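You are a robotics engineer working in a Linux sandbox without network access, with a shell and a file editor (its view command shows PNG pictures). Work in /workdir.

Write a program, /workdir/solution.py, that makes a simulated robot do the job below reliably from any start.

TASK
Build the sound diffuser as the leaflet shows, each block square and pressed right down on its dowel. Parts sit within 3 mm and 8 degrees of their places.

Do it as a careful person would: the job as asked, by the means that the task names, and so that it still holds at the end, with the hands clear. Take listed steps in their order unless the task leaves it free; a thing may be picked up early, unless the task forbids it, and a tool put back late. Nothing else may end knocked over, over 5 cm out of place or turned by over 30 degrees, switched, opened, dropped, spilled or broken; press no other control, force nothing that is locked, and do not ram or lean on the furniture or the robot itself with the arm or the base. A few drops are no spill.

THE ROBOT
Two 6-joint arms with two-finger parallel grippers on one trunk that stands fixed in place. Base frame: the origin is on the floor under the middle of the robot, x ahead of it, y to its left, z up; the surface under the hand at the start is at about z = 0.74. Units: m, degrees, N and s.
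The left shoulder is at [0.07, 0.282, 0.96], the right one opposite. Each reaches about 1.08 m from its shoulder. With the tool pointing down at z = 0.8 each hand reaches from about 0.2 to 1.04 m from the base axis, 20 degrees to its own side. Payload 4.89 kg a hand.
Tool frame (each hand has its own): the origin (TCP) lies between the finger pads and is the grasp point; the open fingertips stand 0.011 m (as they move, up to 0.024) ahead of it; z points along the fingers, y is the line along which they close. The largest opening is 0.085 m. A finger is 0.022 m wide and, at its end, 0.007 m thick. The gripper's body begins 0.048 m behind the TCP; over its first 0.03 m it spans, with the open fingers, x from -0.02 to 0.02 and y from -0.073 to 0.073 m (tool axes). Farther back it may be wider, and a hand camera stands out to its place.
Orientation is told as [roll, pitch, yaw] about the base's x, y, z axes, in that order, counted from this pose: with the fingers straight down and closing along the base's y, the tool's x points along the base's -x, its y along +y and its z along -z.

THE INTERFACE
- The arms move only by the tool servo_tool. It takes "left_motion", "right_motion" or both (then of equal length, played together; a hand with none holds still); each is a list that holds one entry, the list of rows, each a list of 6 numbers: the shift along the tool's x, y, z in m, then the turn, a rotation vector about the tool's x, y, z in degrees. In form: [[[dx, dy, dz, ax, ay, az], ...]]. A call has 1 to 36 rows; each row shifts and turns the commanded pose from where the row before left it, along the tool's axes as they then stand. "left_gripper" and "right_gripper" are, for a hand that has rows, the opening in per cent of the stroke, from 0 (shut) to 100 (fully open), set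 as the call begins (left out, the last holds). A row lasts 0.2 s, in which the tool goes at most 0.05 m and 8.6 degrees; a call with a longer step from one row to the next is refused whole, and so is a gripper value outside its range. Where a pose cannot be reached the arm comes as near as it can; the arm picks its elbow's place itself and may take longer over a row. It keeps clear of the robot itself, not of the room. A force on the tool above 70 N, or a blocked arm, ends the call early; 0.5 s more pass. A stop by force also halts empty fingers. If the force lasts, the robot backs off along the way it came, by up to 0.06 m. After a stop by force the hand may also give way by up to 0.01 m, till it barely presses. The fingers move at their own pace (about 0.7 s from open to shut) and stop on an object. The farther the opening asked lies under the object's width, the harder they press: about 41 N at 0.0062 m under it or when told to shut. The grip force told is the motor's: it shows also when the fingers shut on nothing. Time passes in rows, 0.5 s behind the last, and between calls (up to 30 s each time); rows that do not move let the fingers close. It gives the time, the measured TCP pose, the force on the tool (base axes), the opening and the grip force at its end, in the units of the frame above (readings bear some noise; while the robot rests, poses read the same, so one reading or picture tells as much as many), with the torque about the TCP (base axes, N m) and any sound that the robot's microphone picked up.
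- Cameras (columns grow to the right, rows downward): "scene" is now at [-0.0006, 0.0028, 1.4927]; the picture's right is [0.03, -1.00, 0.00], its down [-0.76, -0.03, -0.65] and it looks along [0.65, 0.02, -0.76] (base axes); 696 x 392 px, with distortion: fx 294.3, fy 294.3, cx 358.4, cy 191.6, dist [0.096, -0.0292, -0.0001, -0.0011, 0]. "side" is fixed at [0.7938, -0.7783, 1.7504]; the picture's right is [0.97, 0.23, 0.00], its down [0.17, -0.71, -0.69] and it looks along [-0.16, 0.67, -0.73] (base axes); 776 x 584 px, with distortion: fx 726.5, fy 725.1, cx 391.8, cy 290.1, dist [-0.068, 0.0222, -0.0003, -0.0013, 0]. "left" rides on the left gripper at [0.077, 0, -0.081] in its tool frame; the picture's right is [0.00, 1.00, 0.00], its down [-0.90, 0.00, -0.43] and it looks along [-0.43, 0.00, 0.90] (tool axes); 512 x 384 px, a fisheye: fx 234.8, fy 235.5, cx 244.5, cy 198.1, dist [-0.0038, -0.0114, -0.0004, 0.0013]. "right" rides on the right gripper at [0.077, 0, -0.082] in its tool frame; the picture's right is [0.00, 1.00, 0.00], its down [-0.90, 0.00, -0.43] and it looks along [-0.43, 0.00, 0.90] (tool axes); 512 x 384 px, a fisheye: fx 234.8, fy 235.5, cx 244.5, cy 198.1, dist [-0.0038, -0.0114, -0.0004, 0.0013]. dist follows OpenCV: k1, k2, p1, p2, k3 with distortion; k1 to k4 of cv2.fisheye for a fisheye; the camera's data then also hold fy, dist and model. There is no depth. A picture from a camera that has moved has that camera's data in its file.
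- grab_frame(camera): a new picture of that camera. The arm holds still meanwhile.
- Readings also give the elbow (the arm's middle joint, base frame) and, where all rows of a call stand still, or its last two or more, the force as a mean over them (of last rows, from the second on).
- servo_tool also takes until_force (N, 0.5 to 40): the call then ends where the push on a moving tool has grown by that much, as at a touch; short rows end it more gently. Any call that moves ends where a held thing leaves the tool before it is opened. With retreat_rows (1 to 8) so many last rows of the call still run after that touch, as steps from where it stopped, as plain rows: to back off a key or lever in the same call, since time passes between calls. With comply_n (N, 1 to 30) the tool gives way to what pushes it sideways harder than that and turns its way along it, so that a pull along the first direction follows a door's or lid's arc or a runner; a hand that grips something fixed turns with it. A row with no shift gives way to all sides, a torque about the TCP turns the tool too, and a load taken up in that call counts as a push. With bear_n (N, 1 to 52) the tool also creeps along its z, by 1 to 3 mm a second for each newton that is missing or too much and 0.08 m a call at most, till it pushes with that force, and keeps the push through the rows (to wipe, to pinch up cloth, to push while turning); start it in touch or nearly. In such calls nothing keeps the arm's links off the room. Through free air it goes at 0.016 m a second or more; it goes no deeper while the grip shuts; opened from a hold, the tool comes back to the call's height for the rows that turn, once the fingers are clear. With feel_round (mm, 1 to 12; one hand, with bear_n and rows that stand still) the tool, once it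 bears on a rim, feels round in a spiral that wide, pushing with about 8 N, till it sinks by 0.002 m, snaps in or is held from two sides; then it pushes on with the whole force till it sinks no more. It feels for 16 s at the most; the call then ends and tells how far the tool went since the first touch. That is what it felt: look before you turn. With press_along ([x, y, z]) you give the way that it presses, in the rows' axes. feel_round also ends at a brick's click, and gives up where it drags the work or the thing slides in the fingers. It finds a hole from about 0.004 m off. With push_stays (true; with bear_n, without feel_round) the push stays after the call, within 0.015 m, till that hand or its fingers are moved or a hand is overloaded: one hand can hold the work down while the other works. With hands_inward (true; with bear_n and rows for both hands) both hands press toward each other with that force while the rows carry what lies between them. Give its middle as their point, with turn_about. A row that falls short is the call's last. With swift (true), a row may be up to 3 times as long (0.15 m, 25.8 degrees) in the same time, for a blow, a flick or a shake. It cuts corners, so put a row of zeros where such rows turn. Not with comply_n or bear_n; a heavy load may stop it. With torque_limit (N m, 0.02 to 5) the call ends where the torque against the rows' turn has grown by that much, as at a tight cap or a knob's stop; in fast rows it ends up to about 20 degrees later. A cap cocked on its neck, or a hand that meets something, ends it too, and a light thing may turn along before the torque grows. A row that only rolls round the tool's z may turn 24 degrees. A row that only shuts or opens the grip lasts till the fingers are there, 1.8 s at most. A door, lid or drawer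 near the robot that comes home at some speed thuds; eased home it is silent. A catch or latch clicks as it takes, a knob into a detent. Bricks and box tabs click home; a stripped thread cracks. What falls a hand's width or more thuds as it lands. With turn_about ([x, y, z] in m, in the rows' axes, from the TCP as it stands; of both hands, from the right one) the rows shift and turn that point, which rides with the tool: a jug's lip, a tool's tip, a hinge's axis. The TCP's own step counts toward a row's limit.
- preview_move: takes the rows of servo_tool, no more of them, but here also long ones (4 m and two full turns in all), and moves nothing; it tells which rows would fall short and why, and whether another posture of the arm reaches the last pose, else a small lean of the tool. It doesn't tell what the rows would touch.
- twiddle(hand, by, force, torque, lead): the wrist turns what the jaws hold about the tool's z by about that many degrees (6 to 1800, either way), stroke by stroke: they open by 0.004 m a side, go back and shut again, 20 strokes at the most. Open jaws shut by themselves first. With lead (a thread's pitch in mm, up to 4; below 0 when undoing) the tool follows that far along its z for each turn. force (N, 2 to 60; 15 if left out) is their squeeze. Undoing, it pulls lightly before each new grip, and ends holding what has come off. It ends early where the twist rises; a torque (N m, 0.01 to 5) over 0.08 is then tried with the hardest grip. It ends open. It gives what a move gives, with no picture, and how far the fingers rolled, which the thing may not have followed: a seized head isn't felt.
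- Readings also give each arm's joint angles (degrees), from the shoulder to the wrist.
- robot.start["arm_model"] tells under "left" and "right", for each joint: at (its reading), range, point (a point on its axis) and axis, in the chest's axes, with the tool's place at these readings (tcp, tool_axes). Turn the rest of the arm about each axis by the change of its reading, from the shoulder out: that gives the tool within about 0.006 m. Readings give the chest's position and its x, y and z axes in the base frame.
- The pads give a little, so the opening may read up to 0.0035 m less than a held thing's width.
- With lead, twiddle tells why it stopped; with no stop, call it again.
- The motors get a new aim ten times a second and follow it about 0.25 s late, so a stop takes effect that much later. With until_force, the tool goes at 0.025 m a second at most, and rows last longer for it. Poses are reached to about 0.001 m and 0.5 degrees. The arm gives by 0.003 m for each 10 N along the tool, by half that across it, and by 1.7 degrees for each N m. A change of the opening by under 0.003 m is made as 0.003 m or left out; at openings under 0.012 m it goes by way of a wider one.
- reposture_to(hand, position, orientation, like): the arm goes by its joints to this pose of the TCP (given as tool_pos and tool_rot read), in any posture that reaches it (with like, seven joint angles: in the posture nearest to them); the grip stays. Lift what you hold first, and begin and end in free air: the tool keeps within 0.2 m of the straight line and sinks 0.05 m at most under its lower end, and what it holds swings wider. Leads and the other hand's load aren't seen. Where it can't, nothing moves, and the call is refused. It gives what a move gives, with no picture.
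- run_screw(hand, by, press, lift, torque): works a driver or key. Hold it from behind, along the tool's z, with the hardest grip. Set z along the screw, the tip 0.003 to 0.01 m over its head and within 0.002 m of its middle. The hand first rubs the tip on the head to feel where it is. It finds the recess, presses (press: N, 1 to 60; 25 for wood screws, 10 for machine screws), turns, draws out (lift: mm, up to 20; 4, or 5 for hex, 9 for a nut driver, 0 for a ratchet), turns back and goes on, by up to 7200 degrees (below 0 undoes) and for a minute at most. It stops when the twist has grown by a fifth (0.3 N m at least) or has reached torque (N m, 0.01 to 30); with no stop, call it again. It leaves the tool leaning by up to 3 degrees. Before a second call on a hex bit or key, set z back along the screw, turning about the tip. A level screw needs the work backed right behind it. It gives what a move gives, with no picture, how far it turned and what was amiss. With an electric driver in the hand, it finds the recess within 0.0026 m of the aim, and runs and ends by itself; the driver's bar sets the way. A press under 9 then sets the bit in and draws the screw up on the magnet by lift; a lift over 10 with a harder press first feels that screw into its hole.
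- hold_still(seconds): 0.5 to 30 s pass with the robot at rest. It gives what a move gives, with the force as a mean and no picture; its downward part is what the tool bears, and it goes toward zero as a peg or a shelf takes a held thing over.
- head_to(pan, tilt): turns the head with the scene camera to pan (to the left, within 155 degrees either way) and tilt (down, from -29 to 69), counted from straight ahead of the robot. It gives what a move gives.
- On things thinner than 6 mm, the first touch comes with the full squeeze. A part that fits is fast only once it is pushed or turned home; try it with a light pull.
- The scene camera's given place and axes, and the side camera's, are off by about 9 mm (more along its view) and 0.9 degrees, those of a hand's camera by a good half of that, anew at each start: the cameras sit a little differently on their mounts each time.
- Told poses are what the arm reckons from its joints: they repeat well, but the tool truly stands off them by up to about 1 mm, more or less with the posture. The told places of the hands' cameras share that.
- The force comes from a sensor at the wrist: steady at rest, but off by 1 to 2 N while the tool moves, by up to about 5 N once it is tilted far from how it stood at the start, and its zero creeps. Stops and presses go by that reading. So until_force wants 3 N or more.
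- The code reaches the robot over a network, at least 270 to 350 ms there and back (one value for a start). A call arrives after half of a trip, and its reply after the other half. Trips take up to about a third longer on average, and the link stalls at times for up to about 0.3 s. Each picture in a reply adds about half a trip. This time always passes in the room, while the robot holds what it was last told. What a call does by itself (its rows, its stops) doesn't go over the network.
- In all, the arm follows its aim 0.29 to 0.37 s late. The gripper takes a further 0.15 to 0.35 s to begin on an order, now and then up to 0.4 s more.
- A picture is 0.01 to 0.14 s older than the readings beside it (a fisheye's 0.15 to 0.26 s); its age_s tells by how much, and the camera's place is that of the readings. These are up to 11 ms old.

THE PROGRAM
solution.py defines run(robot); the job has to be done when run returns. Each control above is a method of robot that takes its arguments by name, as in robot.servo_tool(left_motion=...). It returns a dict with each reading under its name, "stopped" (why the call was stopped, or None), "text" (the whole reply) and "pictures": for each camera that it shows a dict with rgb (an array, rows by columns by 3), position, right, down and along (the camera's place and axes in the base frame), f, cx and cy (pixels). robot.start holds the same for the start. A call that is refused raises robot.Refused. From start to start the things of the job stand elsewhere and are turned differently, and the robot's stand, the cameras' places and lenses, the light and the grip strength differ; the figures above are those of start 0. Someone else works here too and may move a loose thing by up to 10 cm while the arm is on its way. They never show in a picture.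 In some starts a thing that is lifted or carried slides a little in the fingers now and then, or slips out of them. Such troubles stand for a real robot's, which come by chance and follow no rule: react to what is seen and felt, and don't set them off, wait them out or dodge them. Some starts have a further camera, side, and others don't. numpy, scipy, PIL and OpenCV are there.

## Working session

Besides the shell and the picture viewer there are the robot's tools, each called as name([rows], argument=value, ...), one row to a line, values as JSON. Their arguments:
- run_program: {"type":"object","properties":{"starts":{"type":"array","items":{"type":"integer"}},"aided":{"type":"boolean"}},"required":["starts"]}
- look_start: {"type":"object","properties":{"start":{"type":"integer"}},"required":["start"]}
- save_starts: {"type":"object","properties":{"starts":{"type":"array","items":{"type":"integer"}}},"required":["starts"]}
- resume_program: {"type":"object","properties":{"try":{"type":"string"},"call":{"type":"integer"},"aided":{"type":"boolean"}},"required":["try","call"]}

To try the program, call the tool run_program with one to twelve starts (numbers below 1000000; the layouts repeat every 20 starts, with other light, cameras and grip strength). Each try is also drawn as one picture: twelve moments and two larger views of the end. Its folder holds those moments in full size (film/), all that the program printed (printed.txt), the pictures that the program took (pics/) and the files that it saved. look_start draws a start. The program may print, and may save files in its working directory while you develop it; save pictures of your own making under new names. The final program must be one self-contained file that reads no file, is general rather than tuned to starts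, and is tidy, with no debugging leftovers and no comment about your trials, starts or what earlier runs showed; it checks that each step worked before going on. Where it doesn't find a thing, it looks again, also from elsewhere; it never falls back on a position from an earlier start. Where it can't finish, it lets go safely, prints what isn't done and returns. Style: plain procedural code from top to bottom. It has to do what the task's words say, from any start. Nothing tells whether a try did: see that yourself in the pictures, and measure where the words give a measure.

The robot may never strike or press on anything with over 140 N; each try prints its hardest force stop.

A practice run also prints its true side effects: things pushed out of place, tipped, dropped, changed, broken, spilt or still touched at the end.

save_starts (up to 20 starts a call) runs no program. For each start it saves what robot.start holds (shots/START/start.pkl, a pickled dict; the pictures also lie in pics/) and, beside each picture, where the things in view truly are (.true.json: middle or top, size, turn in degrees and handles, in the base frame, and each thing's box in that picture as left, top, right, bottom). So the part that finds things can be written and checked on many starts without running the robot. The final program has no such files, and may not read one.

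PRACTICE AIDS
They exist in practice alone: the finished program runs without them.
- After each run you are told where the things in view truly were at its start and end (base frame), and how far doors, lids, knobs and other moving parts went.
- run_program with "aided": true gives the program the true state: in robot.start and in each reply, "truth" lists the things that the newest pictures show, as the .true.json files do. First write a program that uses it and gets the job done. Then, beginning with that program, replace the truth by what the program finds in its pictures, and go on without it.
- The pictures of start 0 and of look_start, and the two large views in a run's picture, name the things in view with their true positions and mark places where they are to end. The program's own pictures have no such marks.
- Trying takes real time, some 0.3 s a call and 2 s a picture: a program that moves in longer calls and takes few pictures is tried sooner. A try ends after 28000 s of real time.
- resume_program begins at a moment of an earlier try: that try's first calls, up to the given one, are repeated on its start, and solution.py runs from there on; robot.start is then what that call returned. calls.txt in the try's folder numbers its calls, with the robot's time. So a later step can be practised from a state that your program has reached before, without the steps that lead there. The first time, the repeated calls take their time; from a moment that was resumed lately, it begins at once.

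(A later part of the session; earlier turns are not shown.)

View /workdir/dev/m0.png

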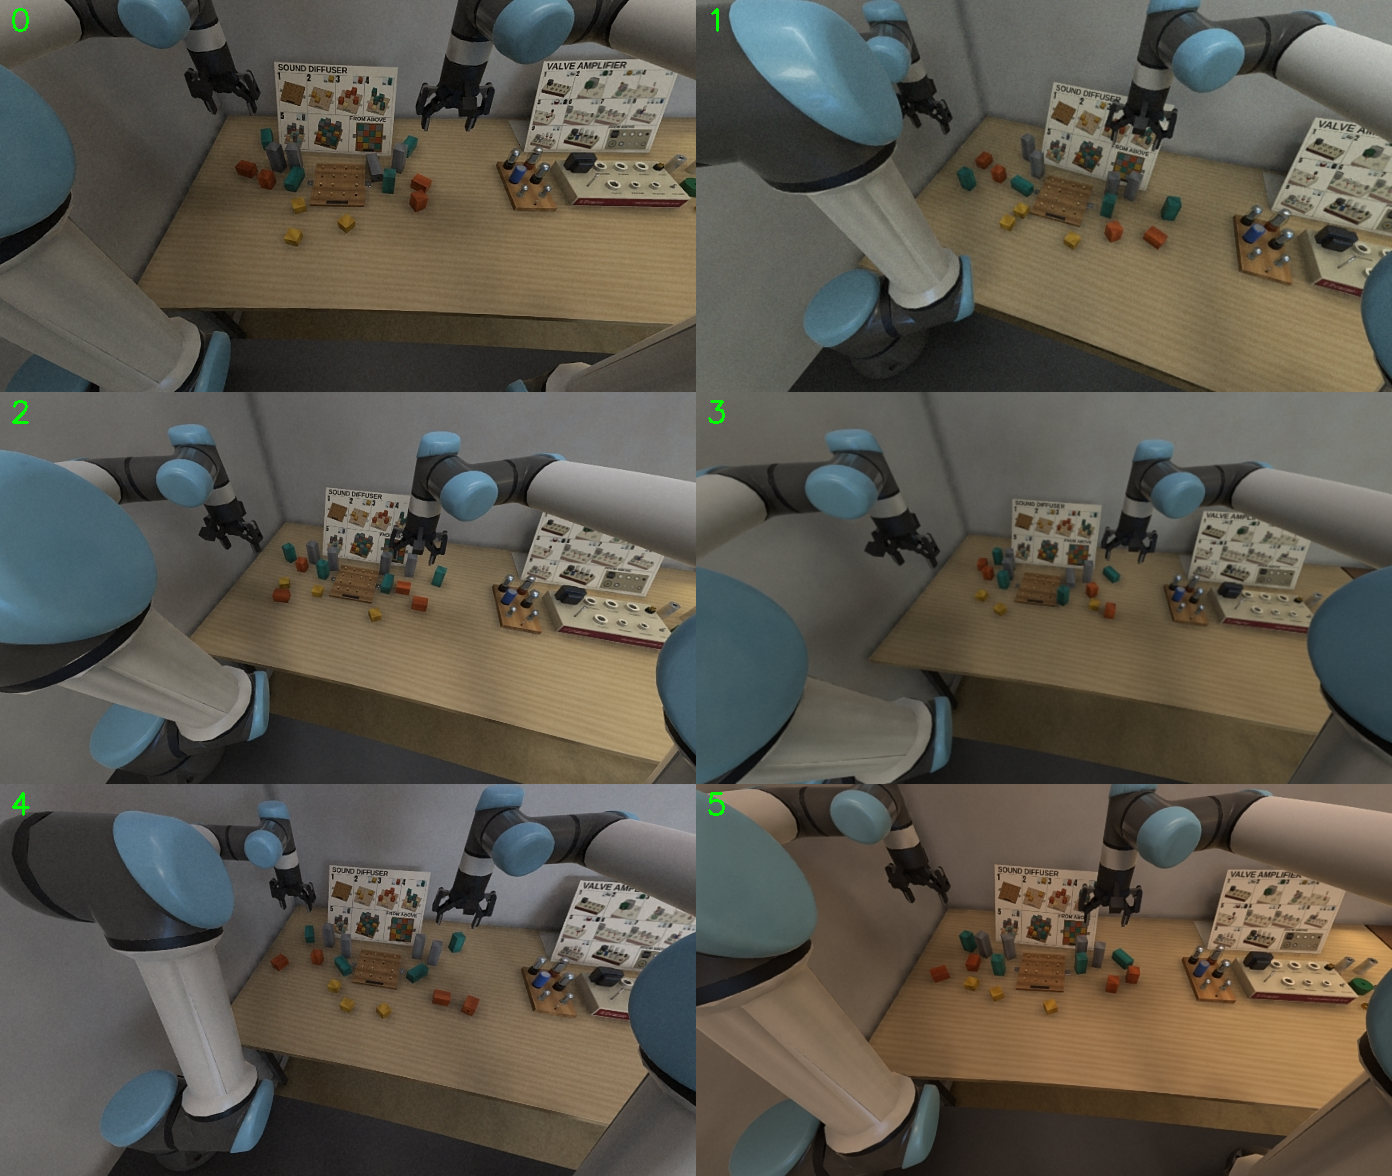

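View /workdir/dev/m1.png

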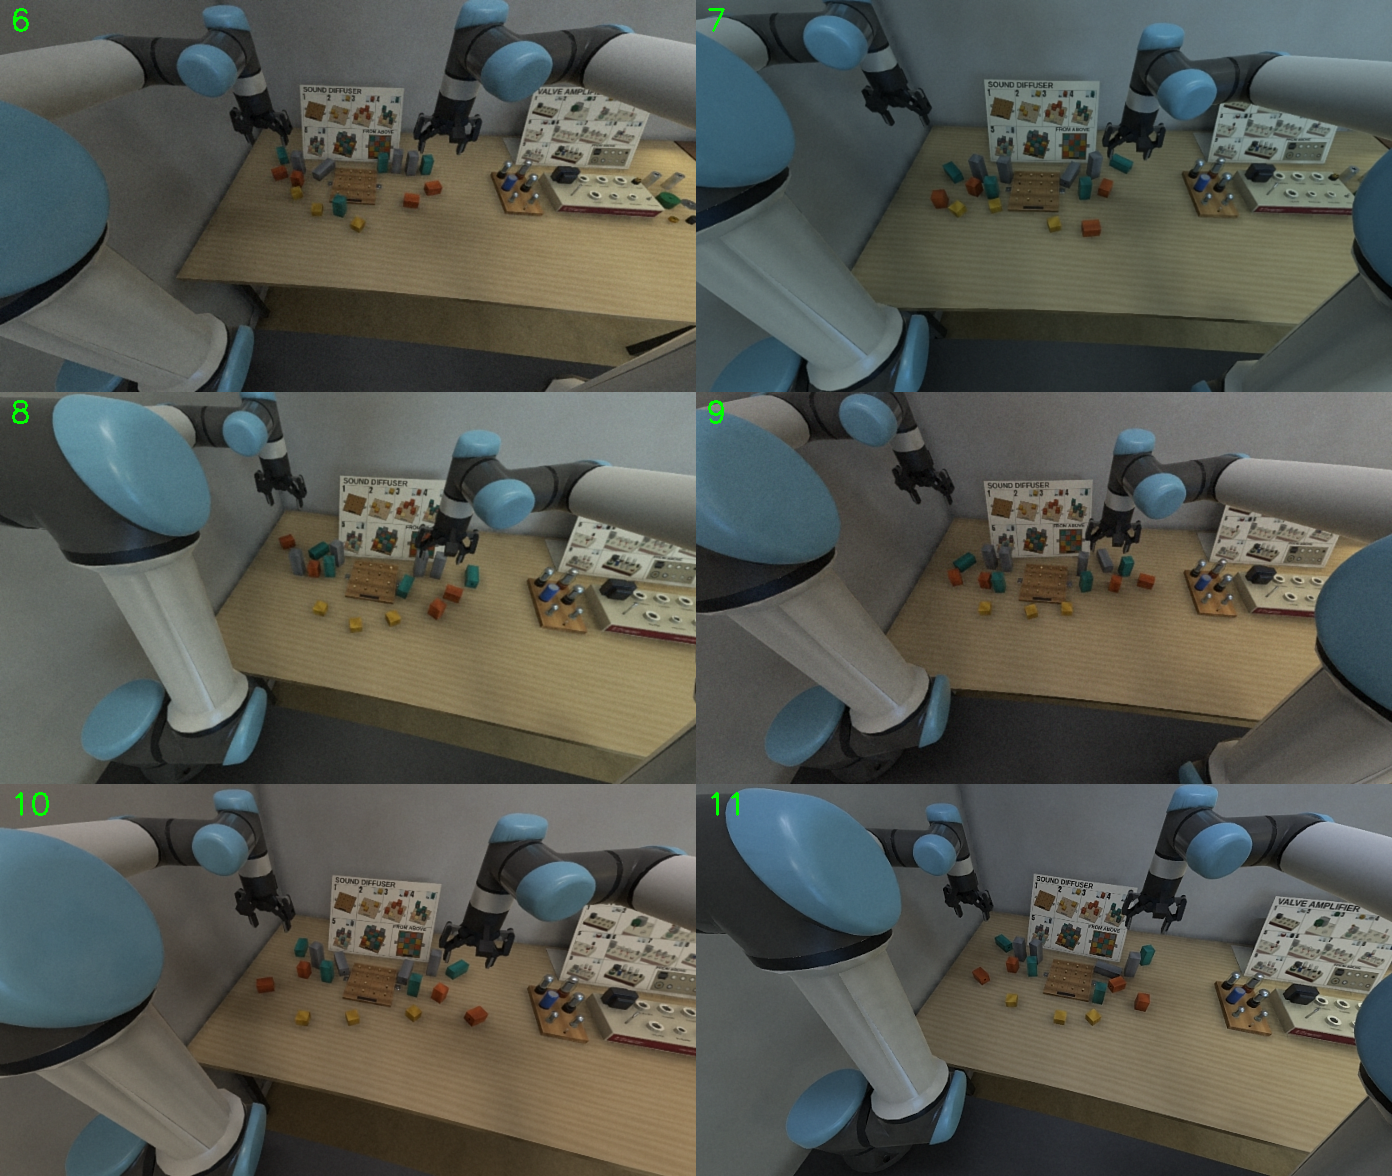

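View /workdir/dev/m2.png

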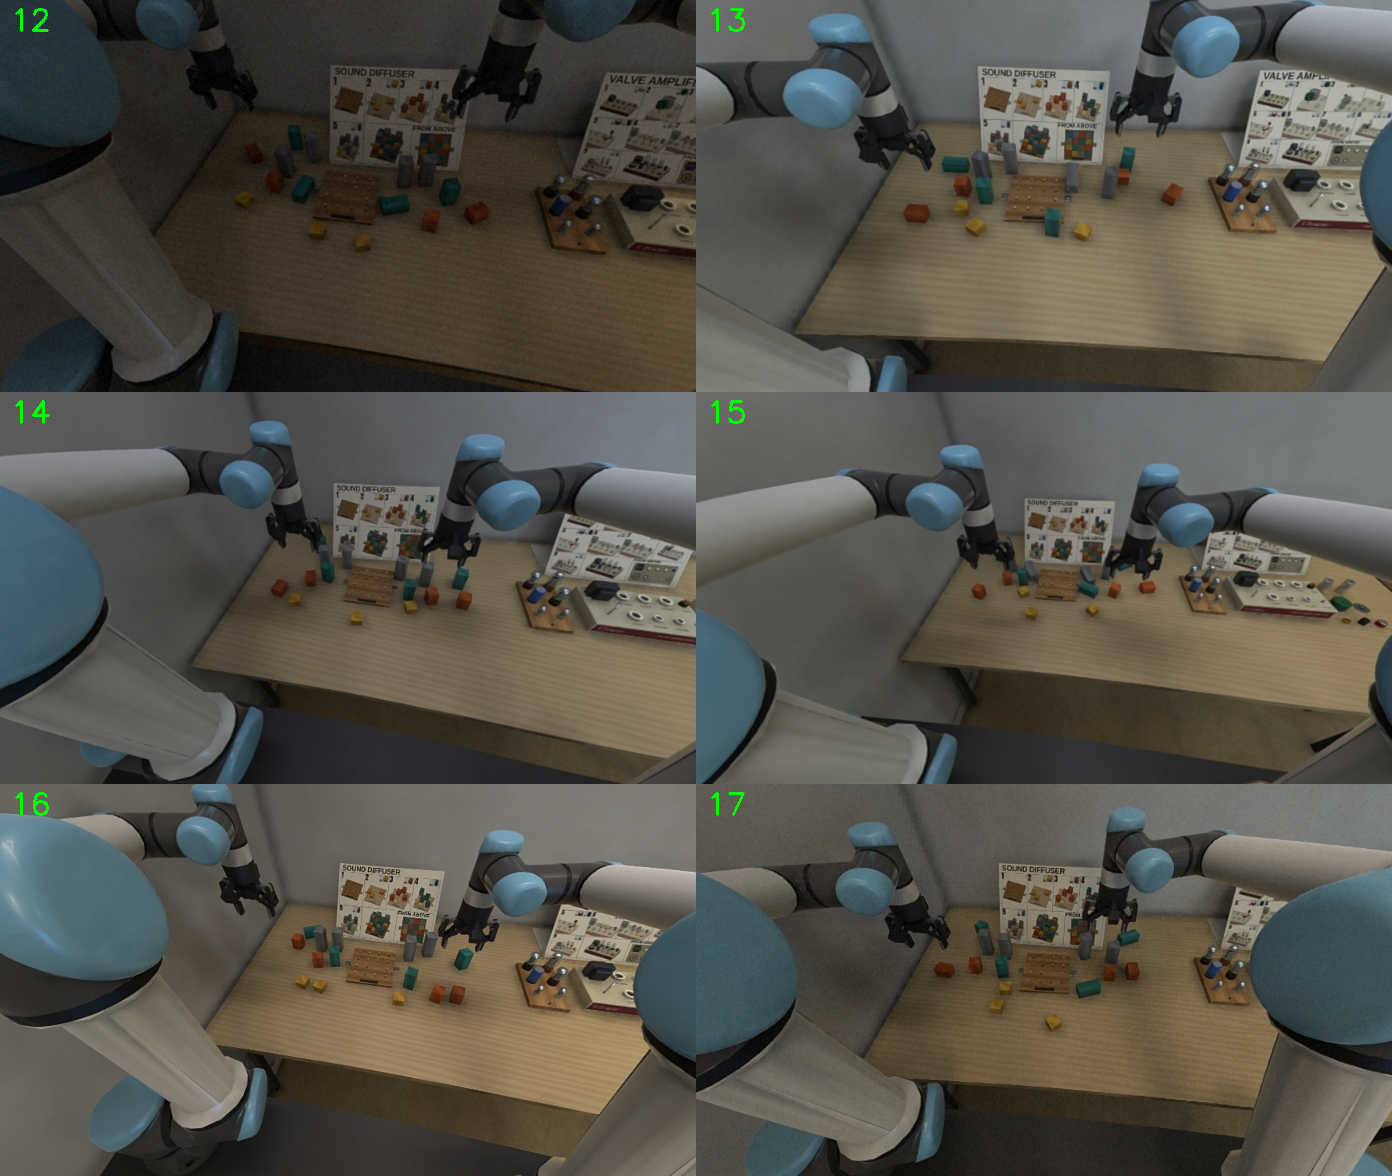

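```bash
cd /workdir; cat > dev/t.py <<'E'
import json,glob
for s in range(20):
    th={}
    for f in glob.glob(f'shots/{s}/pics/*.true.json'):
        for t in json.load(open(f))['things']:
            th[(t['name'],tuple(t['centre']))]=t
    print(s,len(th))
    o=''
    for k,t in sorted(th.items()):
        if 'block' in t['name']:
            o+=f"{t['name'][0]}({t['centre'][0]:.2f},{t['centre'][1]:.2f},y{t['yaw']:.0f},t{t['tilt']}) "
        else: print('   ',t['name'],t['centre'],t['size'],t['yaw'],t['foot_top_z'])
    print('   ',o)
E
python3 dev/t.py
```

```text
0 16
    diffuser leaflet [0.914, 0.111, 0.873] [0.42, 0.193, 0.265] -93.0 [0.74, 1.005]
    g(0.73,-0.03,y11,t90) g(0.74,0.31,y-108,t0) g(0.74,0.25,y-93,t0) g(0.74,-0.12,y-113,t0) o(0.58,-0.17,y-64,t0) o(0.66,-0.19,y-125,t90) o(0.66,0.33,y-104,t0) o(0.71,0.41,y-109,t90) t(0.65,-0.08,y-97,t0) t(0.67,0.24,y166,t90) t(0.84,-0.16,y151,t90) t(0.87,0.38,y15,t90) y(0.44,0.21,y-104,t0) y(0.49,0.06,y-134,t0) y(0.56,0.21,y-68,t0) 
1 16
    diffuser leaflet [0.852, 0.12, 0.873] [0.42, 0.193, 0.265] -94.0 [0.74, 1.005]
    g(0.69,0.04,y-76,t0) g(0.70,0.32,y-99,t0) g(0.70,-0.03,y-104,t0) g(0.78,0.39,y-113,t0) o(0.52,-0.01,y-49,t0) o(0.54,-0.13,y62,t90) o(0.64,0.45,y-99,t0) o(0.69,0.54,y171,t90) t(0.57,0.54,y-101,t0) t(0.60,0.03,y-95,t0) t(0.61,0.35,y69,t90) t(0.66,-0.16,y-80,t0) y(0.45,0.33,y-95,t0) y(0.45,0.11,y-18,t0) y(0.51,0.31,y-102,t0) 
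2 15
    g(0.79,0.31,y-79,t0) g(0.81,0.08,y-103,t0) g(0.81,0.41,y-104,t0) g(0.82,-0.03,y-88,t0) o(0.57,0.46,y96,t90) o(0.64,-0.08,y-92,t90) o(0.71,-0.01,y89,t90) o(0.75,0.44,y-95,t0) t(0.72,0.06,y174,t90) t(0.72,0.34,y-99,t0) t(0.79,-0.15,y-105,t0) t(0.80,0.52,y-120,t0) y(0.56,0.08,y-60,t0) y(0.62,0.33,y-89,t0) y(0.64,0.48,y114,t0) 
3 16
    preamp valve [0.715, -0.392, 0.775] [0.021, 0.021, 0.056] -90.0 [0.747, 0.803]
    g(0.82,0.34,y-83,t0) g(0.84,0.06,y8,t90) g(0.86,-0.02,y-84,t0) g(0.89,0.35,y-75,t0) o(0.66,-0.12,y-95,t0) o(0.77,-0.04,y-56,t0) o(0.80,0.44,y-98,t0) o(0.87,0.49,y11,t90) t(0.70,0.07,y-121,t0) t(0.76,0.35,y-97,t0) t(0.90,-0.13,y-144,t90) t(0.92,0.43,y-90,t0) y(0.61,0.32,y-118,t0) y(0.67,0.42,y-101,t0) y(0.69,-0.06,y168,t0) 
4 16
    diffuser leaflet [0.971, 0.147, 0.873] [0.42, 0.193, 0.265] -88.0 [0.74, 1.005]
    g(0.77,0.23,y-85,t0) g(0.79,-0.13,y-94,t0) g(0.82,0.33,y-93,t0) g(0.82,-0.06,y-89,t0) o(0.58,-0.26,y-20,t90) o(0.60,-0.16,y87,t90) o(0.65,0.49,y-26,t90) o(0.70,0.35,y-94,t0) t(0.69,0.23,y-137,t90) t(0.70,-0.07,y137,t90) t(0.85,0.43,y-159,t90) t(0.89,-0.22,y-64,t0) y(0.50,0.17,y-104,t0) y(0.50,0.04,y48,t0) y(0.58,0.24,y-98,t0) 
5 15
    g(0.72,-0.12,y-99,t0) g(0.74,0.23,y-60,t0) g(0.74,0.33,y-118,t0) g(0.75,-0.06,y-81,t0) o(0.60,-0.17,y-98,t0) o(0.61,0.46,y-57,t90) o(0.65,-0.25,y-95,t0) o(0.67,0.36,y178,t90) t(0.65,0.25,y-92,t0) t(0.68,-0.06,y-77,t0) t(0.74,-0.23,y36,t90) t(0.77,0.40,y-109,t0) y(0.49,0.04,y-155,t0) y(0.54,0.24,y-57,t0) y(0.57,0.34,y-104,t0) 
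6 15
    g(0.77,0.33,y-95,t0) g(0.78,0.23,y150,t90) g(0.81,-0.14,y-81,t0) g(0.82,-0.08,y-93,t0) o(0.64,-0.13,y-97,t90) o(0.71,-0.22,y-73,t90) o(0.71,0.32,y-97,t0) o(0.74,0.40,y-57,t90) t(0.57,0.13,y-16,t0) t(0.81,-0.02,y-80,t0) t(0.82,-0.20,y-81,t0) t(0.85,0.42,y-154,t90) y(0.52,0.06,y-118,t0) y(0.57,0.21,y-177,t0) y(0.64,0.31,y-60,t0) 
7 16
    preamp valve [0.615, -0.492, 0.775] [0.021, 0.021, 0.056] -90.0 [0.747, 0.803]
    g(0.72,0.20,y-13,t0) g(0.72,0.30,y-107,t0) g(0.73,-0.04,y-24,t90) g(0.75,-0.13,y-66,t0) o(0.49,-0.10,y-83,t90) o(0.59,0.41,y-82,t0) o(0.65,0.31,y-112,t0) o(0.67,-0.17,y157,t90) t(0.64,0.24,y-88,t0) t(0.65,-0.09,y-81,t0) t(0.73,0.41,y-139,t90) t(0.80,-0.24,y52,t90) y(0.51,0.02,y17,t0) y(0.56,0.34,y-125,t0) y(0.58,0.22,y-69,t0) 
8 16
    diffuser leaflet [0.888, 0.051, 0.873] [0.42, 0.193, 0.265] -85.0 [0.74, 1.005]
    g(0.66,0.38,y-87,t0) g(0.73,0.24,y-116,t0) g(0.73,-0.08,y-83,t0) g(0.74,-0.14,y-96,t0) o(0.56,-0.14,y-126,t0) o(0.64,-0.20,y-105,t90) o(0.66,0.32,y-87,t0) o(0.80,0.48,y132,t90) t(0.64,-0.03,y-105,t90) t(0.67,0.26,y-79,t0) t(0.74,-0.27,y-4,t90) t(0.77,0.33,y-33,t90) y(0.45,0.12,y-72,t0) y(0.49,0.24,y-99,t0) y(0.50,-0.00,y-57,t0) 
9 16
    diffuser leaflet [0.852, 0.131, 0.873] [0.42, 0.193, 0.265] -83.0 [0.74, 1.005]
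    g(0.68,0.25,y-89,t0) g(0.68,-0.06,y-95,t0) g(0.69,0.32,y-94,t0) g(0.74,-0.15,y-165,t90) o(0.58,0.31,y-95,t0) o(0.59,0.43,y-65,t0) o(0.61,-0.18,y-103,t0) o(0.64,-0.30,y-105,t90) t(0.57,0.26,y-85,t0) t(0.60,-0.07,y-72,t0) t(0.68,0.43,y-34,t90) t(0.69,-0.23,y-75,t0) y(0.47,0.12,y114,t0) y(0.47,0.29,y-83,t0) y(0.49,-0.00,y-86,t0) 
10 16
    preamp valve [0.665, -0.442, 0.775] [0.021, 0.021, 0.056] -90.0 [0.747, 0.803]
    g(0.77,0.37,y-109,t0) g(0.78,0.28,y28,t90) g(0.79,0.02,y-9,t90) g(0.82,-0.08,y-93,t0) o(0.60,0.51,y114,t90) o(0.63,-0.22,y-51,t90) o(0.70,-0.11,y-122,t0) o(0.70,0.40,y-94,t0) t(0.70,0.31,y-92,t0) t(0.70,-0.02,y-99,t0) t(0.84,0.47,y-172,t90) t(0.85,-0.17,y137,t90) y(0.50,0.33,y-85,t0) y(0.54,0.17,y-60,t0) y(0.60,-0.03,y-127,t0) 
11 16
    diffuser leaflet [0.909, 0.104, 0.873] [0.42, 0.193, 0.265] -93.0 [0.74, 1.005]
    g(0.73,-0.06,y75,t90) g(0.74,0.32,y-94,t0) g(0.74,0.25,y-111,t0) g(0.75,-0.14,y-87,t0) o(0.59,0.43,y57,t90) o(0.59,-0.18,y-91,t0) o(0.66,-0.09,y-55,t90) o(0.67,0.33,y-92,t0) t(0.59,-0.03,y-94,t0) t(0.66,0.24,y-73,t0) t(0.79,0.42,y55,t90) t(0.83,-0.20,y-64,t0) y(0.47,0.09,y90,t0) y(0.50,-0.02,y49,t0) y(0.50,0.28,y-169,t0) 
12 16
    diffuser leaflet [0.852, 0.021, 0.873] [0.42, 0.193, 0.265] -87.0 [0.74, 1.005]
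    g(0.68,0.35,y-98,t0) g(0.69,-0.02,y-83,t0) g(0.71,-0.09,y-81,t0) g(0.76,0.28,y-59,t0) o(0.54,-0.10,y-96,t0) o(0.59,-0.23,y124,t90) o(0.61,0.37,y-100,t0) o(0.74,0.48,y41,t90) t(0.58,-0.00,y-71,t90) t(0.61,0.28,y-11,t90) t(0.64,-0.16,y-72,t0) t(0.81,0.36,y-76,t0) y(0.45,0.07,y-163,t0) y(0.47,0.20,y-90,t0) y(0.54,0.44,y-17,t0) 
13 16
    filter capacitor [0.677, -0.492, 0.783] [0.033, 0.033, 0.07] -90.0 [0.747, 0.818]
    g(0.69,-0.14,y-95,t0) g(0.74,0.27,y-113,t0) g(0.74,-0.02,y-1,t90) g(0.79,0.18,y-86,t0) o(0.57,0.43,y87,t90) o(0.68,0.32,y-92,t0) o(0.68,-0.33,y143,t90) o(0.75,-0.18,y87,t90) t(0.54,0.03,y-99,t0) t(0.65,0.24,y-89,t0) t(0.79,0.37,y90,t90) t(0.81,-0.20,y-99,t0) y(0.53,-0.05,y-114,t0) y(0.53,0.25,y60,t0) y(0.60,0.31,y-81,t0) 
14 16
    preamp valve [0.615, -0.492, 0.775] [0.021, 0.021, 0.056] -90.0 [0.747, 0.803]
    g(0.71,-0.12,y-89,t0) g(0.73,-0.02,y-109,t0) g(0.74,0.29,y-81,t0) g(0.76,0.20,y-81,t0) o(0.58,0.43,y171,t90) o(0.62,-0.26,y-98,t0) o(0.62,-0.14,y-72,t0) o(0.65,0.33,y15,t90) t(0.63,-0.06,y-88,t0) t(0.67,0.26,y-102,t0) t(0.72,-0.25,y-97,t0) t(0.84,0.34,y-89,t0) y(0.49,0.11,y-84,t0) y(0.53,0.35,y-77,t0) y(0.57,-0.07,y108,t0) 
15 15
    g(0.82,-0.05,y-160,t90) g(0.83,0.22,y27,t90) g(0.84,-0.13,y-101,t0) g(0.85,0.32,y-75,t0) o(0.66,0.42,y-106,t0) o(0.73,-0.16,y-118,t0) o(0.75,0.32,y-74,t0) o(0.77,-0.31,y106,t90) t(0.73,-0.05,y36,t90) t(0.76,0.24,y-84,t0) t(0.91,0.38,y-100,t90) t(0.93,-0.22,y-56,t90) y(0.58,0.17,y-98,t0) y(0.62,-0.07,y44,t0) y(0.69,0.23,y-52,t0) 
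16 16
    preamp valve [0.665, -0.492, 0.775] [0.021, 0.021, 0.056] -90.0 [0.747, 0.803]
    g(0.79,0.32,y-94,t0) g(0.79,-0.05,y-79,t0) g(0.80,0.25,y-89,t0) g(0.83,-0.13,y-78,t0) o(0.60,-0.16,y-106,t0) o(0.60,-0.23,y-99,t0) o(0.69,0.31,y-77,t0) o(0.78,0.42,y-97,t0) t(0.64,-0.06,y-106,t0) t(0.71,0.24,y-75,t0) t(0.78,-0.26,y-57,t0) t(0.87,0.38,y116,t90) y(0.56,-0.03,y-90,t0) y(0.57,0.27,y-106,t0) y(0.58,0.34,y-105,t0) 
17 16
    diffuser leaflet [0.904, 0.085, 0.873] [0.42, 0.193, 0.265] -92.0 [0.74, 1.005]
    g(0.72,-0.15,y-84,t0) g(0.74,0.26,y-92,t0) g(0.76,0.34,y-88,t0) g(0.76,-0.05,y-76,t0) o(0.63,0.47,y-99,t90) o(0.66,-0.14,y-89,t0) o(0.66,0.35,y-82,t0) o(0.68,-0.22,y2,t90) t(0.58,-0.06,y-70,t90) t(0.64,0.25,y-83,t0) t(0.83,0.37,y-114,t0) t(0.86,-0.23,y-63,t90) y(0.44,0.05,y-54,t0) y(0.49,0.24,y-94,t0) y(0.57,0.23,y95,t0) 
18 16
    diffuser leaflet [0.88, 0.085, 0.873] [0.42, 0.193, 0.265] -91.0 [0.74, 1.005]
    g(0.71,-0.03,y-125,t0) g(0.73,0.22,y-91,t0) g(0.74,-0.12,y-94,t0) g(0.74,0.31,y-85,t0) o(0.59,0.40,y142,t90) o(0.65,-0.25,y83,t90) o(0.66,-0.14,y-87,t0) o(0.66,0.30,y-86,t0) t(0.63,0.22,y-137,t90) t(0.64,-0.08,y95,t90) t(0.73,-0.21,y-176,t90) t(0.81,0.42,y86,t90) y(0.51,0.31,y-108,t0) y(0.52,0.15,y-116,t0) y(0.55,-0.07,y-85,t0) 
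19 16
    diffuser leaflet [0.867, 0.178, 0.873] [0.42, 0.193, 0.265] -92.0 [0.74, 1.005]
    g(0.67,-0.03,y-103,t0) g(0.68,0.35,y-118,t0) g(0.69,0.06,y-24,t90) g(0.72,0.42,y-115,t0) o(0.58,-0.03,y-112,t0) o(0.58,-0.09,y-96,t0) o(0.62,0.45,y-121,t0) o(0.62,0.54,y43,t90) t(0.48,0.13,y-76,t0) t(0.60,0.35,y-82,t0) t(0.75,-0.09,y-154,t90) t(0.76,0.49,y-83,t0) y(0.45,0.43,y-118,t0) y(0.45,0.30,y-101,t0) y(0.47,0.04,y159,t0) 
```

```bash
cd /workdir; cat > dev/m2.py <<'E'
import pickle,json,cv2,numpy as np
ims=[]
for s in range(20):
    d=pickle.load(open(f'shots/{s}/start.pkl','rb'))
    p=d['pictures']['scene']
    for f in ['scene']:
        pass
    print(s,{c:(round(d['pictures'][c]['f']),d['pictures'][c]['cx'],d['pictures'][c]['cy'],d['pictures'][c]['dist']) for c in ['scene','left','right']})
d=pickle.load(open(f'shots/13/start.pkl','rb'))
im=d['pictures']['scene']['rgb'][50:250,200:500,::-1]
cv2.imwrite('dev/a.png',cv2.resize(im,None,fx=5,fy=5,interpolation=cv2.INTER_CUBIC))
E
python3 dev/m2.py
```

```text
0 {'scene': (294, 358.4, 191.6, array([ 0.096 , -0.0292, -0.0001, -0.0011,  0.    ])), 'left': (235, 244.5, 198.1, array([-0.0038, -0.0114, -0.0004,  0.0013])), 'right': (235, 244.5, 198.1, array([-0.0038, -0.0114, -0.0004,  0.0013]))}
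1 {'scene': (281, 358.4, 191.6, array([ 0.096 , -0.0292, -0.0001, -0.0011,  0.    ])), 'left': (235, 244.5, 198.1, array([-0.0038, -0.0114, -0.0004,  0.0013])), 'right': (235, 244.5, 198.1, array([-0.0038, -0.0114, -0.0004,  0.0013]))}
2 {'scene': (241, 358.4, 191.6, array([ 0.096 , -0.0292, -0.0001, -0.0011,  0.    ])), 'left': (235, 244.5, 198.1, array([-0.0038, -0.0114, -0.0004,  0.0013])), 'right': (235, 244.5, 198.1, array([-0.0038, -0.0114, -0.0004,  0.0013]))}
3 {'scene': (236, 358.4, 191.6, array([ 0.096 , -0.0292, -0.0001, -0.0011,  0.    ])), 'left': (235, 244.5, 198.1, array([-0.0038, -0.0114, -0.0004,  0.0013])), 'right': (235, 244.5, 198.1, array([-0.0038, -0.0114, -0.0004,  0.0013]))}
4 {'scene': (251, 358.4, 191.6, array([ 0.096 , -0.0292, -0.0001, -0.0011,  0.    ])), 'left': (235, 244.5, 198.1, array([-0.0038, -0.0114, -0.0004,  0.0013])), 'right': (235, 244.5, 198.1, array([-0.0038, -0.0114, -0.0004,  0.0013]))}
5 {'scene': (253, 358.4, 191.6, array([ 0.096 , -0.0292, -0.0001, -0.0011,  0.    ])), 'left': (235, 244.5, 198.1, array([-0.0038, -0.0114, -0.0004,  0.0013])), 'right': (235, 244.5, 198.1, array([-0.0038, -0.0114, -0.0004,  0.0013]))}
6 {'scene': (256, 358.4, 191.6, array([ 0.096 , -0.0292, -0.0001, -0.0011,  0.    ])), 'left': (235, 244.5, 198.1, array([-0.0038, -0.0114, -0.0004,  0.0013])), 'right': (235, 244.5, 198.1, array([-0.0038, -0.0114, -0.0004,  0.0013]))}
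7 {'scene': (271, 358.4, 191.6, array([ 0.096 , -0.0292, -0.0001, -0.0011,  0.    ])), 'left': (235, 244.5, 198.1, array([-0.0038, -0.0114, -0.0004,  0.0013])), 'right': (235, 244.5, 198.1, array([-0.0038, -0.0114, -0.0004,  0.0013]))}
8 {'scene': (265, 358.4, 191.6, array([ 0.096 , -0.0292, -0.0001, -0.0011,  0.    ])), 'left': (235, 244.5, 198.1, array([-0.0038, -0.0114, -0.0004,  0.0013])), 'right': (235, 244.5, 198.1, array([-0.0038, -0.0114, -0.0004,  0.0013]))}
9 {'scene': (245, 358.4, 191.6, array([ 0.096 , -0.0292, -0.0001, -0.0011,  0.    ])), 'left': (235, 244.5, 198.1, array([-0.0038, -0.0114, -0.0004,  0.0013])), 'right': (235, 244.5, 198.1, array([-0.0038, -0.0114, -0.0004,  0.0013]))}
10 {'scene': (273, 358.4, 191.6, array([ 0.096 , -0.0292, -0.0001, -0.0011,  0.    ])), 'left': (235, 244.5, 198.1, array([-0.0038, -0.0114, -0.0004,  0.0013])), 'right': (235, 244.5, 198.1, array([-0.0038, -0.0114, -0.0004,  0.0013]))}
11 {'scene': (245, 358.4, 191.6, array([ 0.096 , -0.0292, -0.0001, -0.0011,  0.    ])), 'left': (235, 244.5, 198.1, array([-0.0038, -0.0114, -0.0004,  0.0013])), 'right': (235, 244.5, 198.1, array([-0.0038, -0.0114, -0.0004,  0.0013]))}
12 {'scene': (317, 358.4, 191.6, array([ 0.096 , -0.0292, -0.0001, -0.0011,  0.    ])), 'left': (235, 244.5, 198.1, array([-0.0038, -0.0114, -0.0004,  0.0013])), 'right': (235, 244.5, 198.1, array([-0.0038, -0.0114, -0.0004,  0.0013]))}
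13 {'scene': (310, 358.4, 191.6, array([ 0.096 , -0.0292, -0.0001, -0.0011,  0.    ])), 'left': (235, 244.5, 198.1, array([-0.0038, -0.0114, -0.0004,  0.0013])), 'right': (235, 244.5, 198.1, array([-0.0038, -0.0114, -0.0004,  0.0013]))}
14 {'scene': (246, 358.4, 191.6, array([ 0.096 , -0.0292, -0.0001, -0.0011,  0.    ])), 'left': (235, 244.5, 198.1, array([-0.0038, -0.0114, -0.0004,  0.0013])), 'right': (235, 244.5, 198.1, array([-0.0038, -0.0114, -0.0004,  0.0013]))}
15 {'scene': (235, 358.4, 191.6, array([ 0.096 , -0.0292, -0.0001, -0.0011,  0.    ])), 'left': (235, 244.5, 198.1, array([-0.0038, -0.0114, -0.0004,  0.0013])), 'right': (235, 244.5, 198.1, array([-0.0038, -0.0114, -0.0004,  0.0013]))}
16 {'scene': (260, 358.4, 191.6, array([ 0.096 , -0.0292, -0.0001, -0.0011,  0.    ])), 'left': (235, 244.5, 198.1, array([-0.0038, -0.0114, -0.0004,  0.0013])), 'right': (235, 244.5, 198.1, array([-0.0038, -0.0114, -0.0004,  0.0013]))}
17 {'scene': (270, 358.4, 191.6, array([ 0.096 , -0.0292, -0.0001, -0.0011,  0.    ])), 'left': (235, 244.5, 198.1, array([-0.0038, -0.0114, -0.0004,  0.0013])), 'right': (235, 244.5, 198.1, array([-0.0038, -0.0114, -0.0004,  0.0013]))}
18 {'scene': (235, 358.4, 191.6, array([ 0.096 , -0.0292, -0.0001, -0.0011,  0.    ])), 'left': (235, 244.5, 198.1, array([-0.0038, -0.0114, -0.0004,  0.0013])), 'right': (235, 244.5, 198.1, array([-0.0038, -0.0114, -0.0004,  0.0013]))}
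19 {'scene': (292, 358.4, 191.6, array([ 0.096 , -0.0292, -0.0001, -0.0011,  0.    ])), 'left': (235, 244.5, 198.1, array([-0.0038, -0.0114, -0.0004,  0.0013])), 'right': (235, 244.5, 198.1, array([-0.0038, -0.0114, -0.0004,  0.0013]))}
```

View /workdir/dev/a.png

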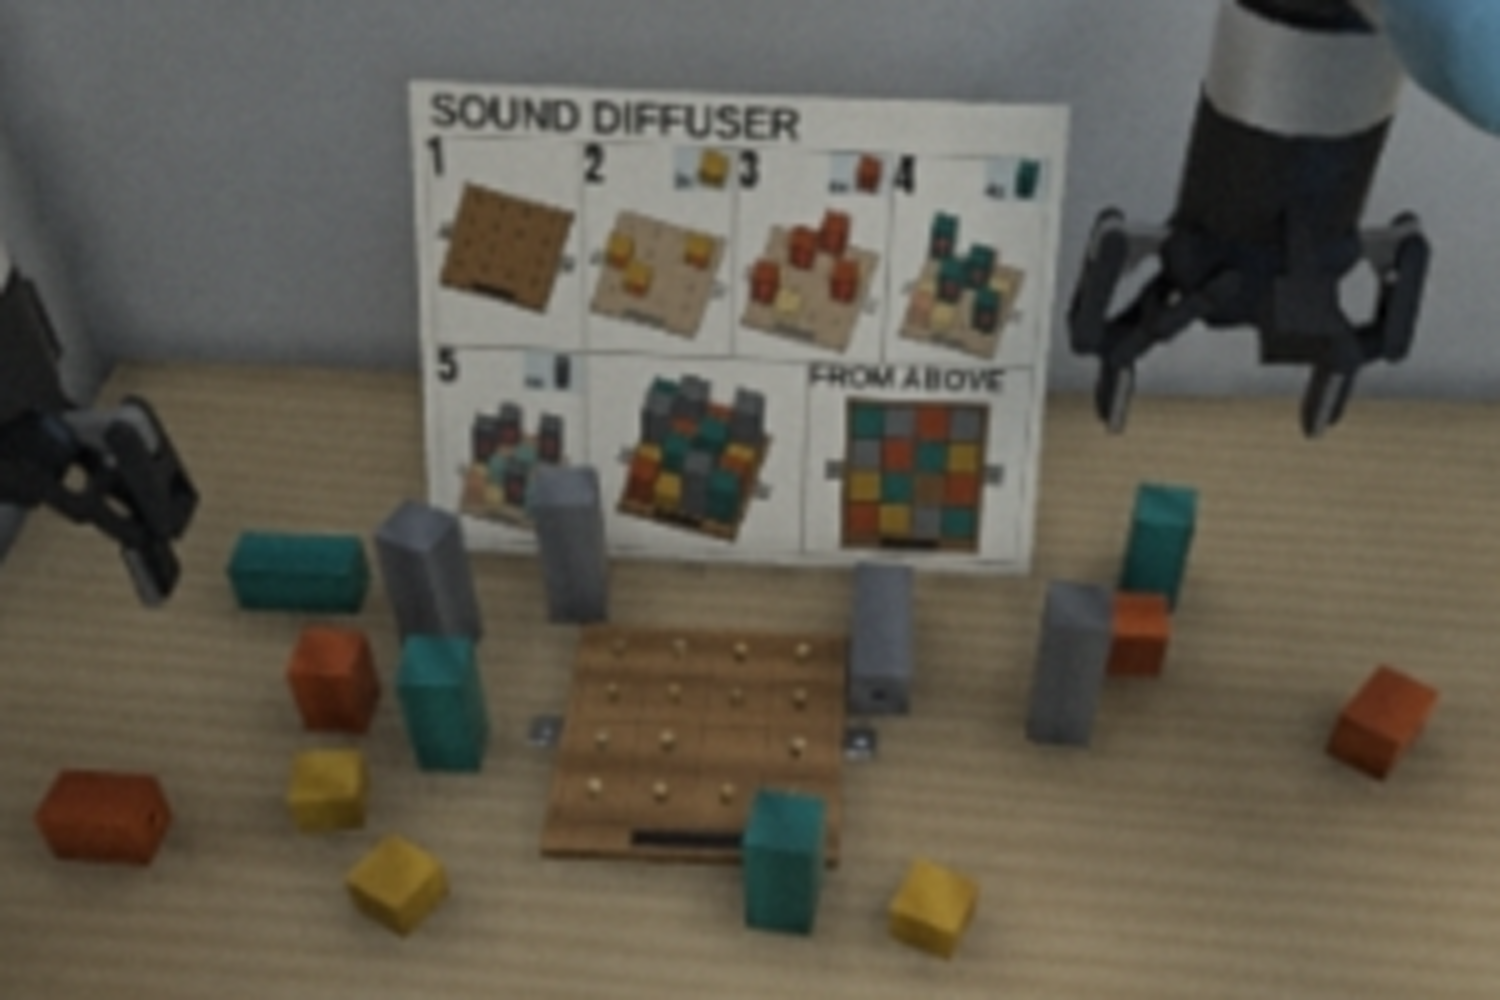

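```bash
cd /workdir; cat > dev/m3.py <<'E'
import pickle,json,cv2,numpy as np
ims=[]
for s in range(20):
    d=pickle.load(open(f'shots/{s}/start.pkl','rb'))
    p=d['pictures']['scene']
    th=json.load(open(f'shots/{s}/pics/000_scene.true.json'))['things']
    b=np.array([t['box'] for t in th if 'grey' in t['name']])
    cx=int((b[:,0].min()+b[:,2].max())/2); cy=int(b[:,1].mean())
    im=p['rgb'][max(0,cy-70):cy+70,cx-70:cx+70,::-1].astype(float)
    im=np.clip(im*220/np.percentile(im,98),0,255).astype(np.uint8)
    im=cv2.resize(im,(380,380),interpolation=cv2.INTER_CUBIC)
    cv2.putText(im,str(s),(10,30),0,1,(0,255,0),2)
    ims.append(im)
cv2.imwrite('dev/a.png',np.vstack([np.hstack(ims[i:i+5]) for i in range(0,20,5)]))
E
python3 dev/m3.py
```

```text
(no output)
```

View /workdir/dev/a.png

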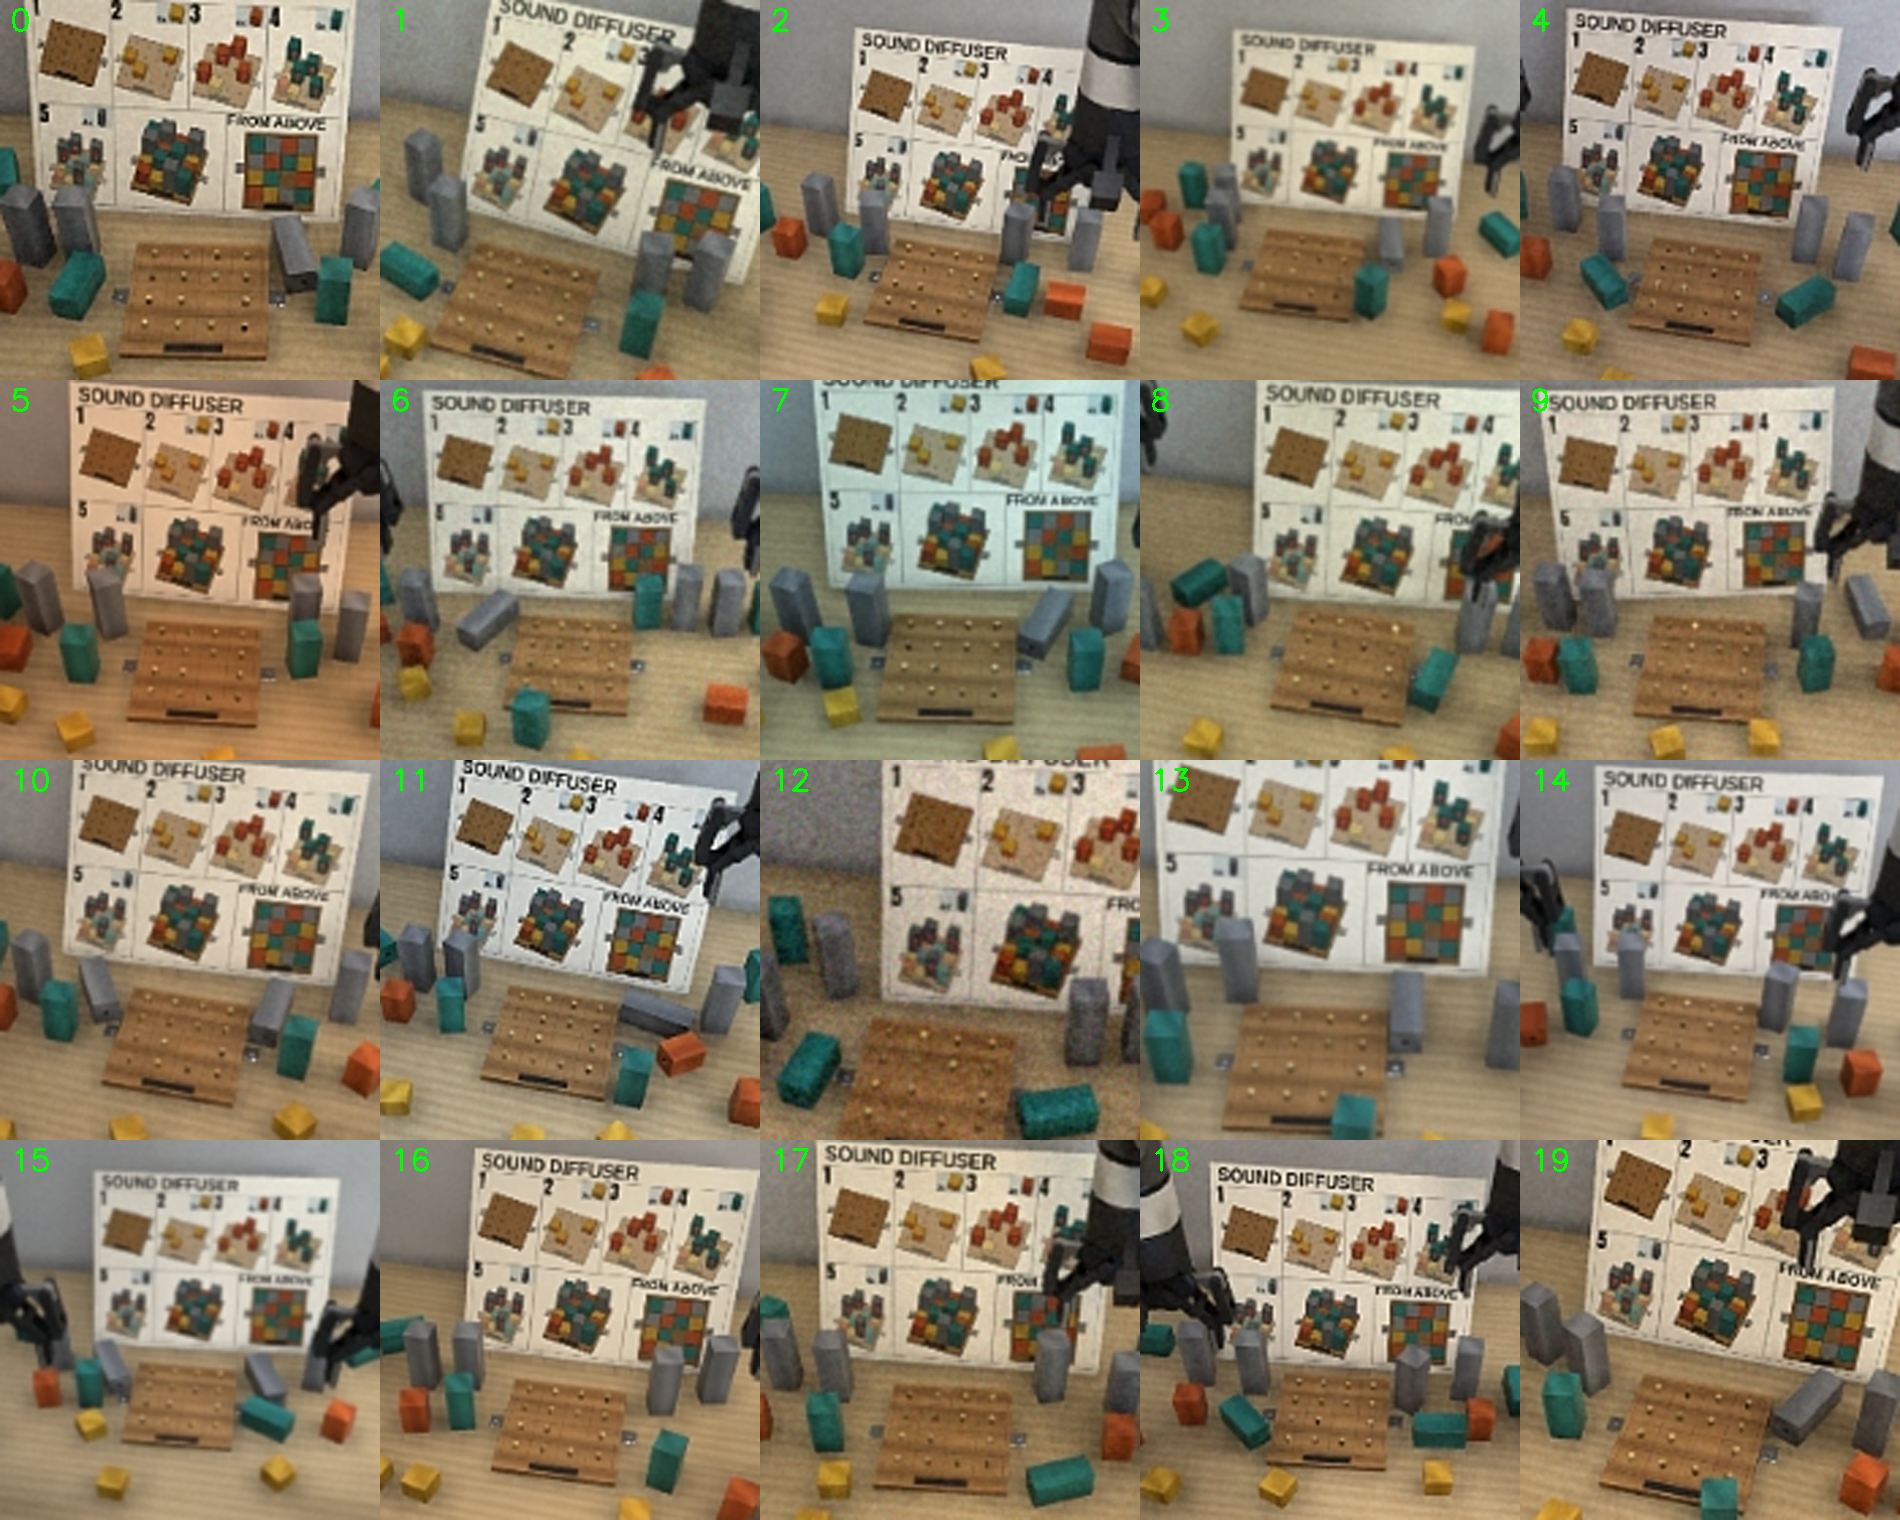

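```bash
cd /workdir; cat > dev/lib0.py <<'E'
import numpy as np, cv2, pickle, time
from scipy.spatial.transform import Rotation as Rot
R0=np.diag([-1.,1,-1])
def rpy2R(r): return Rot.from_euler('xyz',r,degrees=True).as_matrix()@R0
def R2rpy(R): return Rot.from_matrix(R@R0).as_euler('xyz',degrees=True)
class S: pass
st=S()
def pose(h): return np.array(st.r[h+'_tool_pos']),rpy2R(st.r[h+'_tool_rot'])
def rows(p0,R0_,p1,R1,step=0.045,ang=8):
    rv=Rot.from_matrix(R0_.T@R1).as_rotvec()
    n=max(1,int(np.ceil(max(np.linalg.norm(p1-p0)/step,np.degrees(np.linalg.norm(rv))/ang))))
    out=[]
    for i in range(n):
        Ri=R0_@Rot.from_rotvec(rv*i/n).as_matrix()
        out.append([*map(float,Ri.T@(p1-p0)/n),*map(float,np.degrees(rv)/n)])
    return out
def go(h,p,R,grip=None,step=0.045,**kw):
    p0,Rc=pose(h)
    rs=rows(p0,Rc,np.array(p,float),R,step)
    for i in range(0,len(rs),36):
        a={h+'_motion':[rs[i:i+36]]}
        if grip is not None: a[h+'_gripper']=grip
        t=time.time()
        st.r=st.robot.servo_tool(**a,**kw)
    print('go',h,np.round(p,4),np.round(R2rpy(R),1),'->',st.r[h+'_tool_pos'],st.r[h+'_tool_rot'],'F',st.r[h+'_force'],'gap',st.r[h+'_finger_gap'],st.r[h+'_joint angles'],st.r['stopped'],list(st.r.get('pictures',{})),'t',st.r['time'],round(time.time()-t,1))
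    return st.r
def snap(cam,name):
    r=st.robot.grab_frame(camera=cam)
    pickle.dump(dict(r),open(name+'.pkl','wb'))
    return r
E
cat dev/lib0.py > solution.py; cat >> solution.py <<'E'
def run(robot):
    st.robot=robot; st.r=robot.start
    print([a for a in dir(robot) if not a.startswith('_')])
    go('right',[0.5,-0.3,1.05],rpy2R([0,0,0]))
    r=go('left',[0.68,0.11,1.05],rpy2R([0,0,0]))
    print(r['text']); print(r.keys())
    r=snap('left','a0'); print(r['text']); print(r.keys())
    go('left',[0.68,0.11,0.92],rpy2R([0,0,0]))
    snap('left','a1')
    go('left',[0.68,0.11,0.83],rpy2R([0,0,0]))
    snap('left','a2')
    go('left',[0.68,0.11,0.92],rpy2R([0,0,0]))
    go('left',[0.74,0.10,0.90],rpy2R([0,-35,0]))
    snap('left','a3')
    go('left',[0.76,0.0,0.87],rpy2R([0,-35,0]))
    snap('left','a4')
    go('left',[0.68,0.11,0.95],rpy2R([0,0,0]))
    go('left',[0.63,0.11,0.9],rpy2R([0,25,0]))
    snap('left','a5')
    go('left',[0.6,0.3,1.0],rpy2R([0,0,0]))
    go('right',[0.64,-0.05,0.9],rpy2R([0,0,0]))
    snap('right','a6')
    go('right',[0.64,-0.05,1.0],rpy2R([0,0,0]))
E
```

```text
(no output)
```

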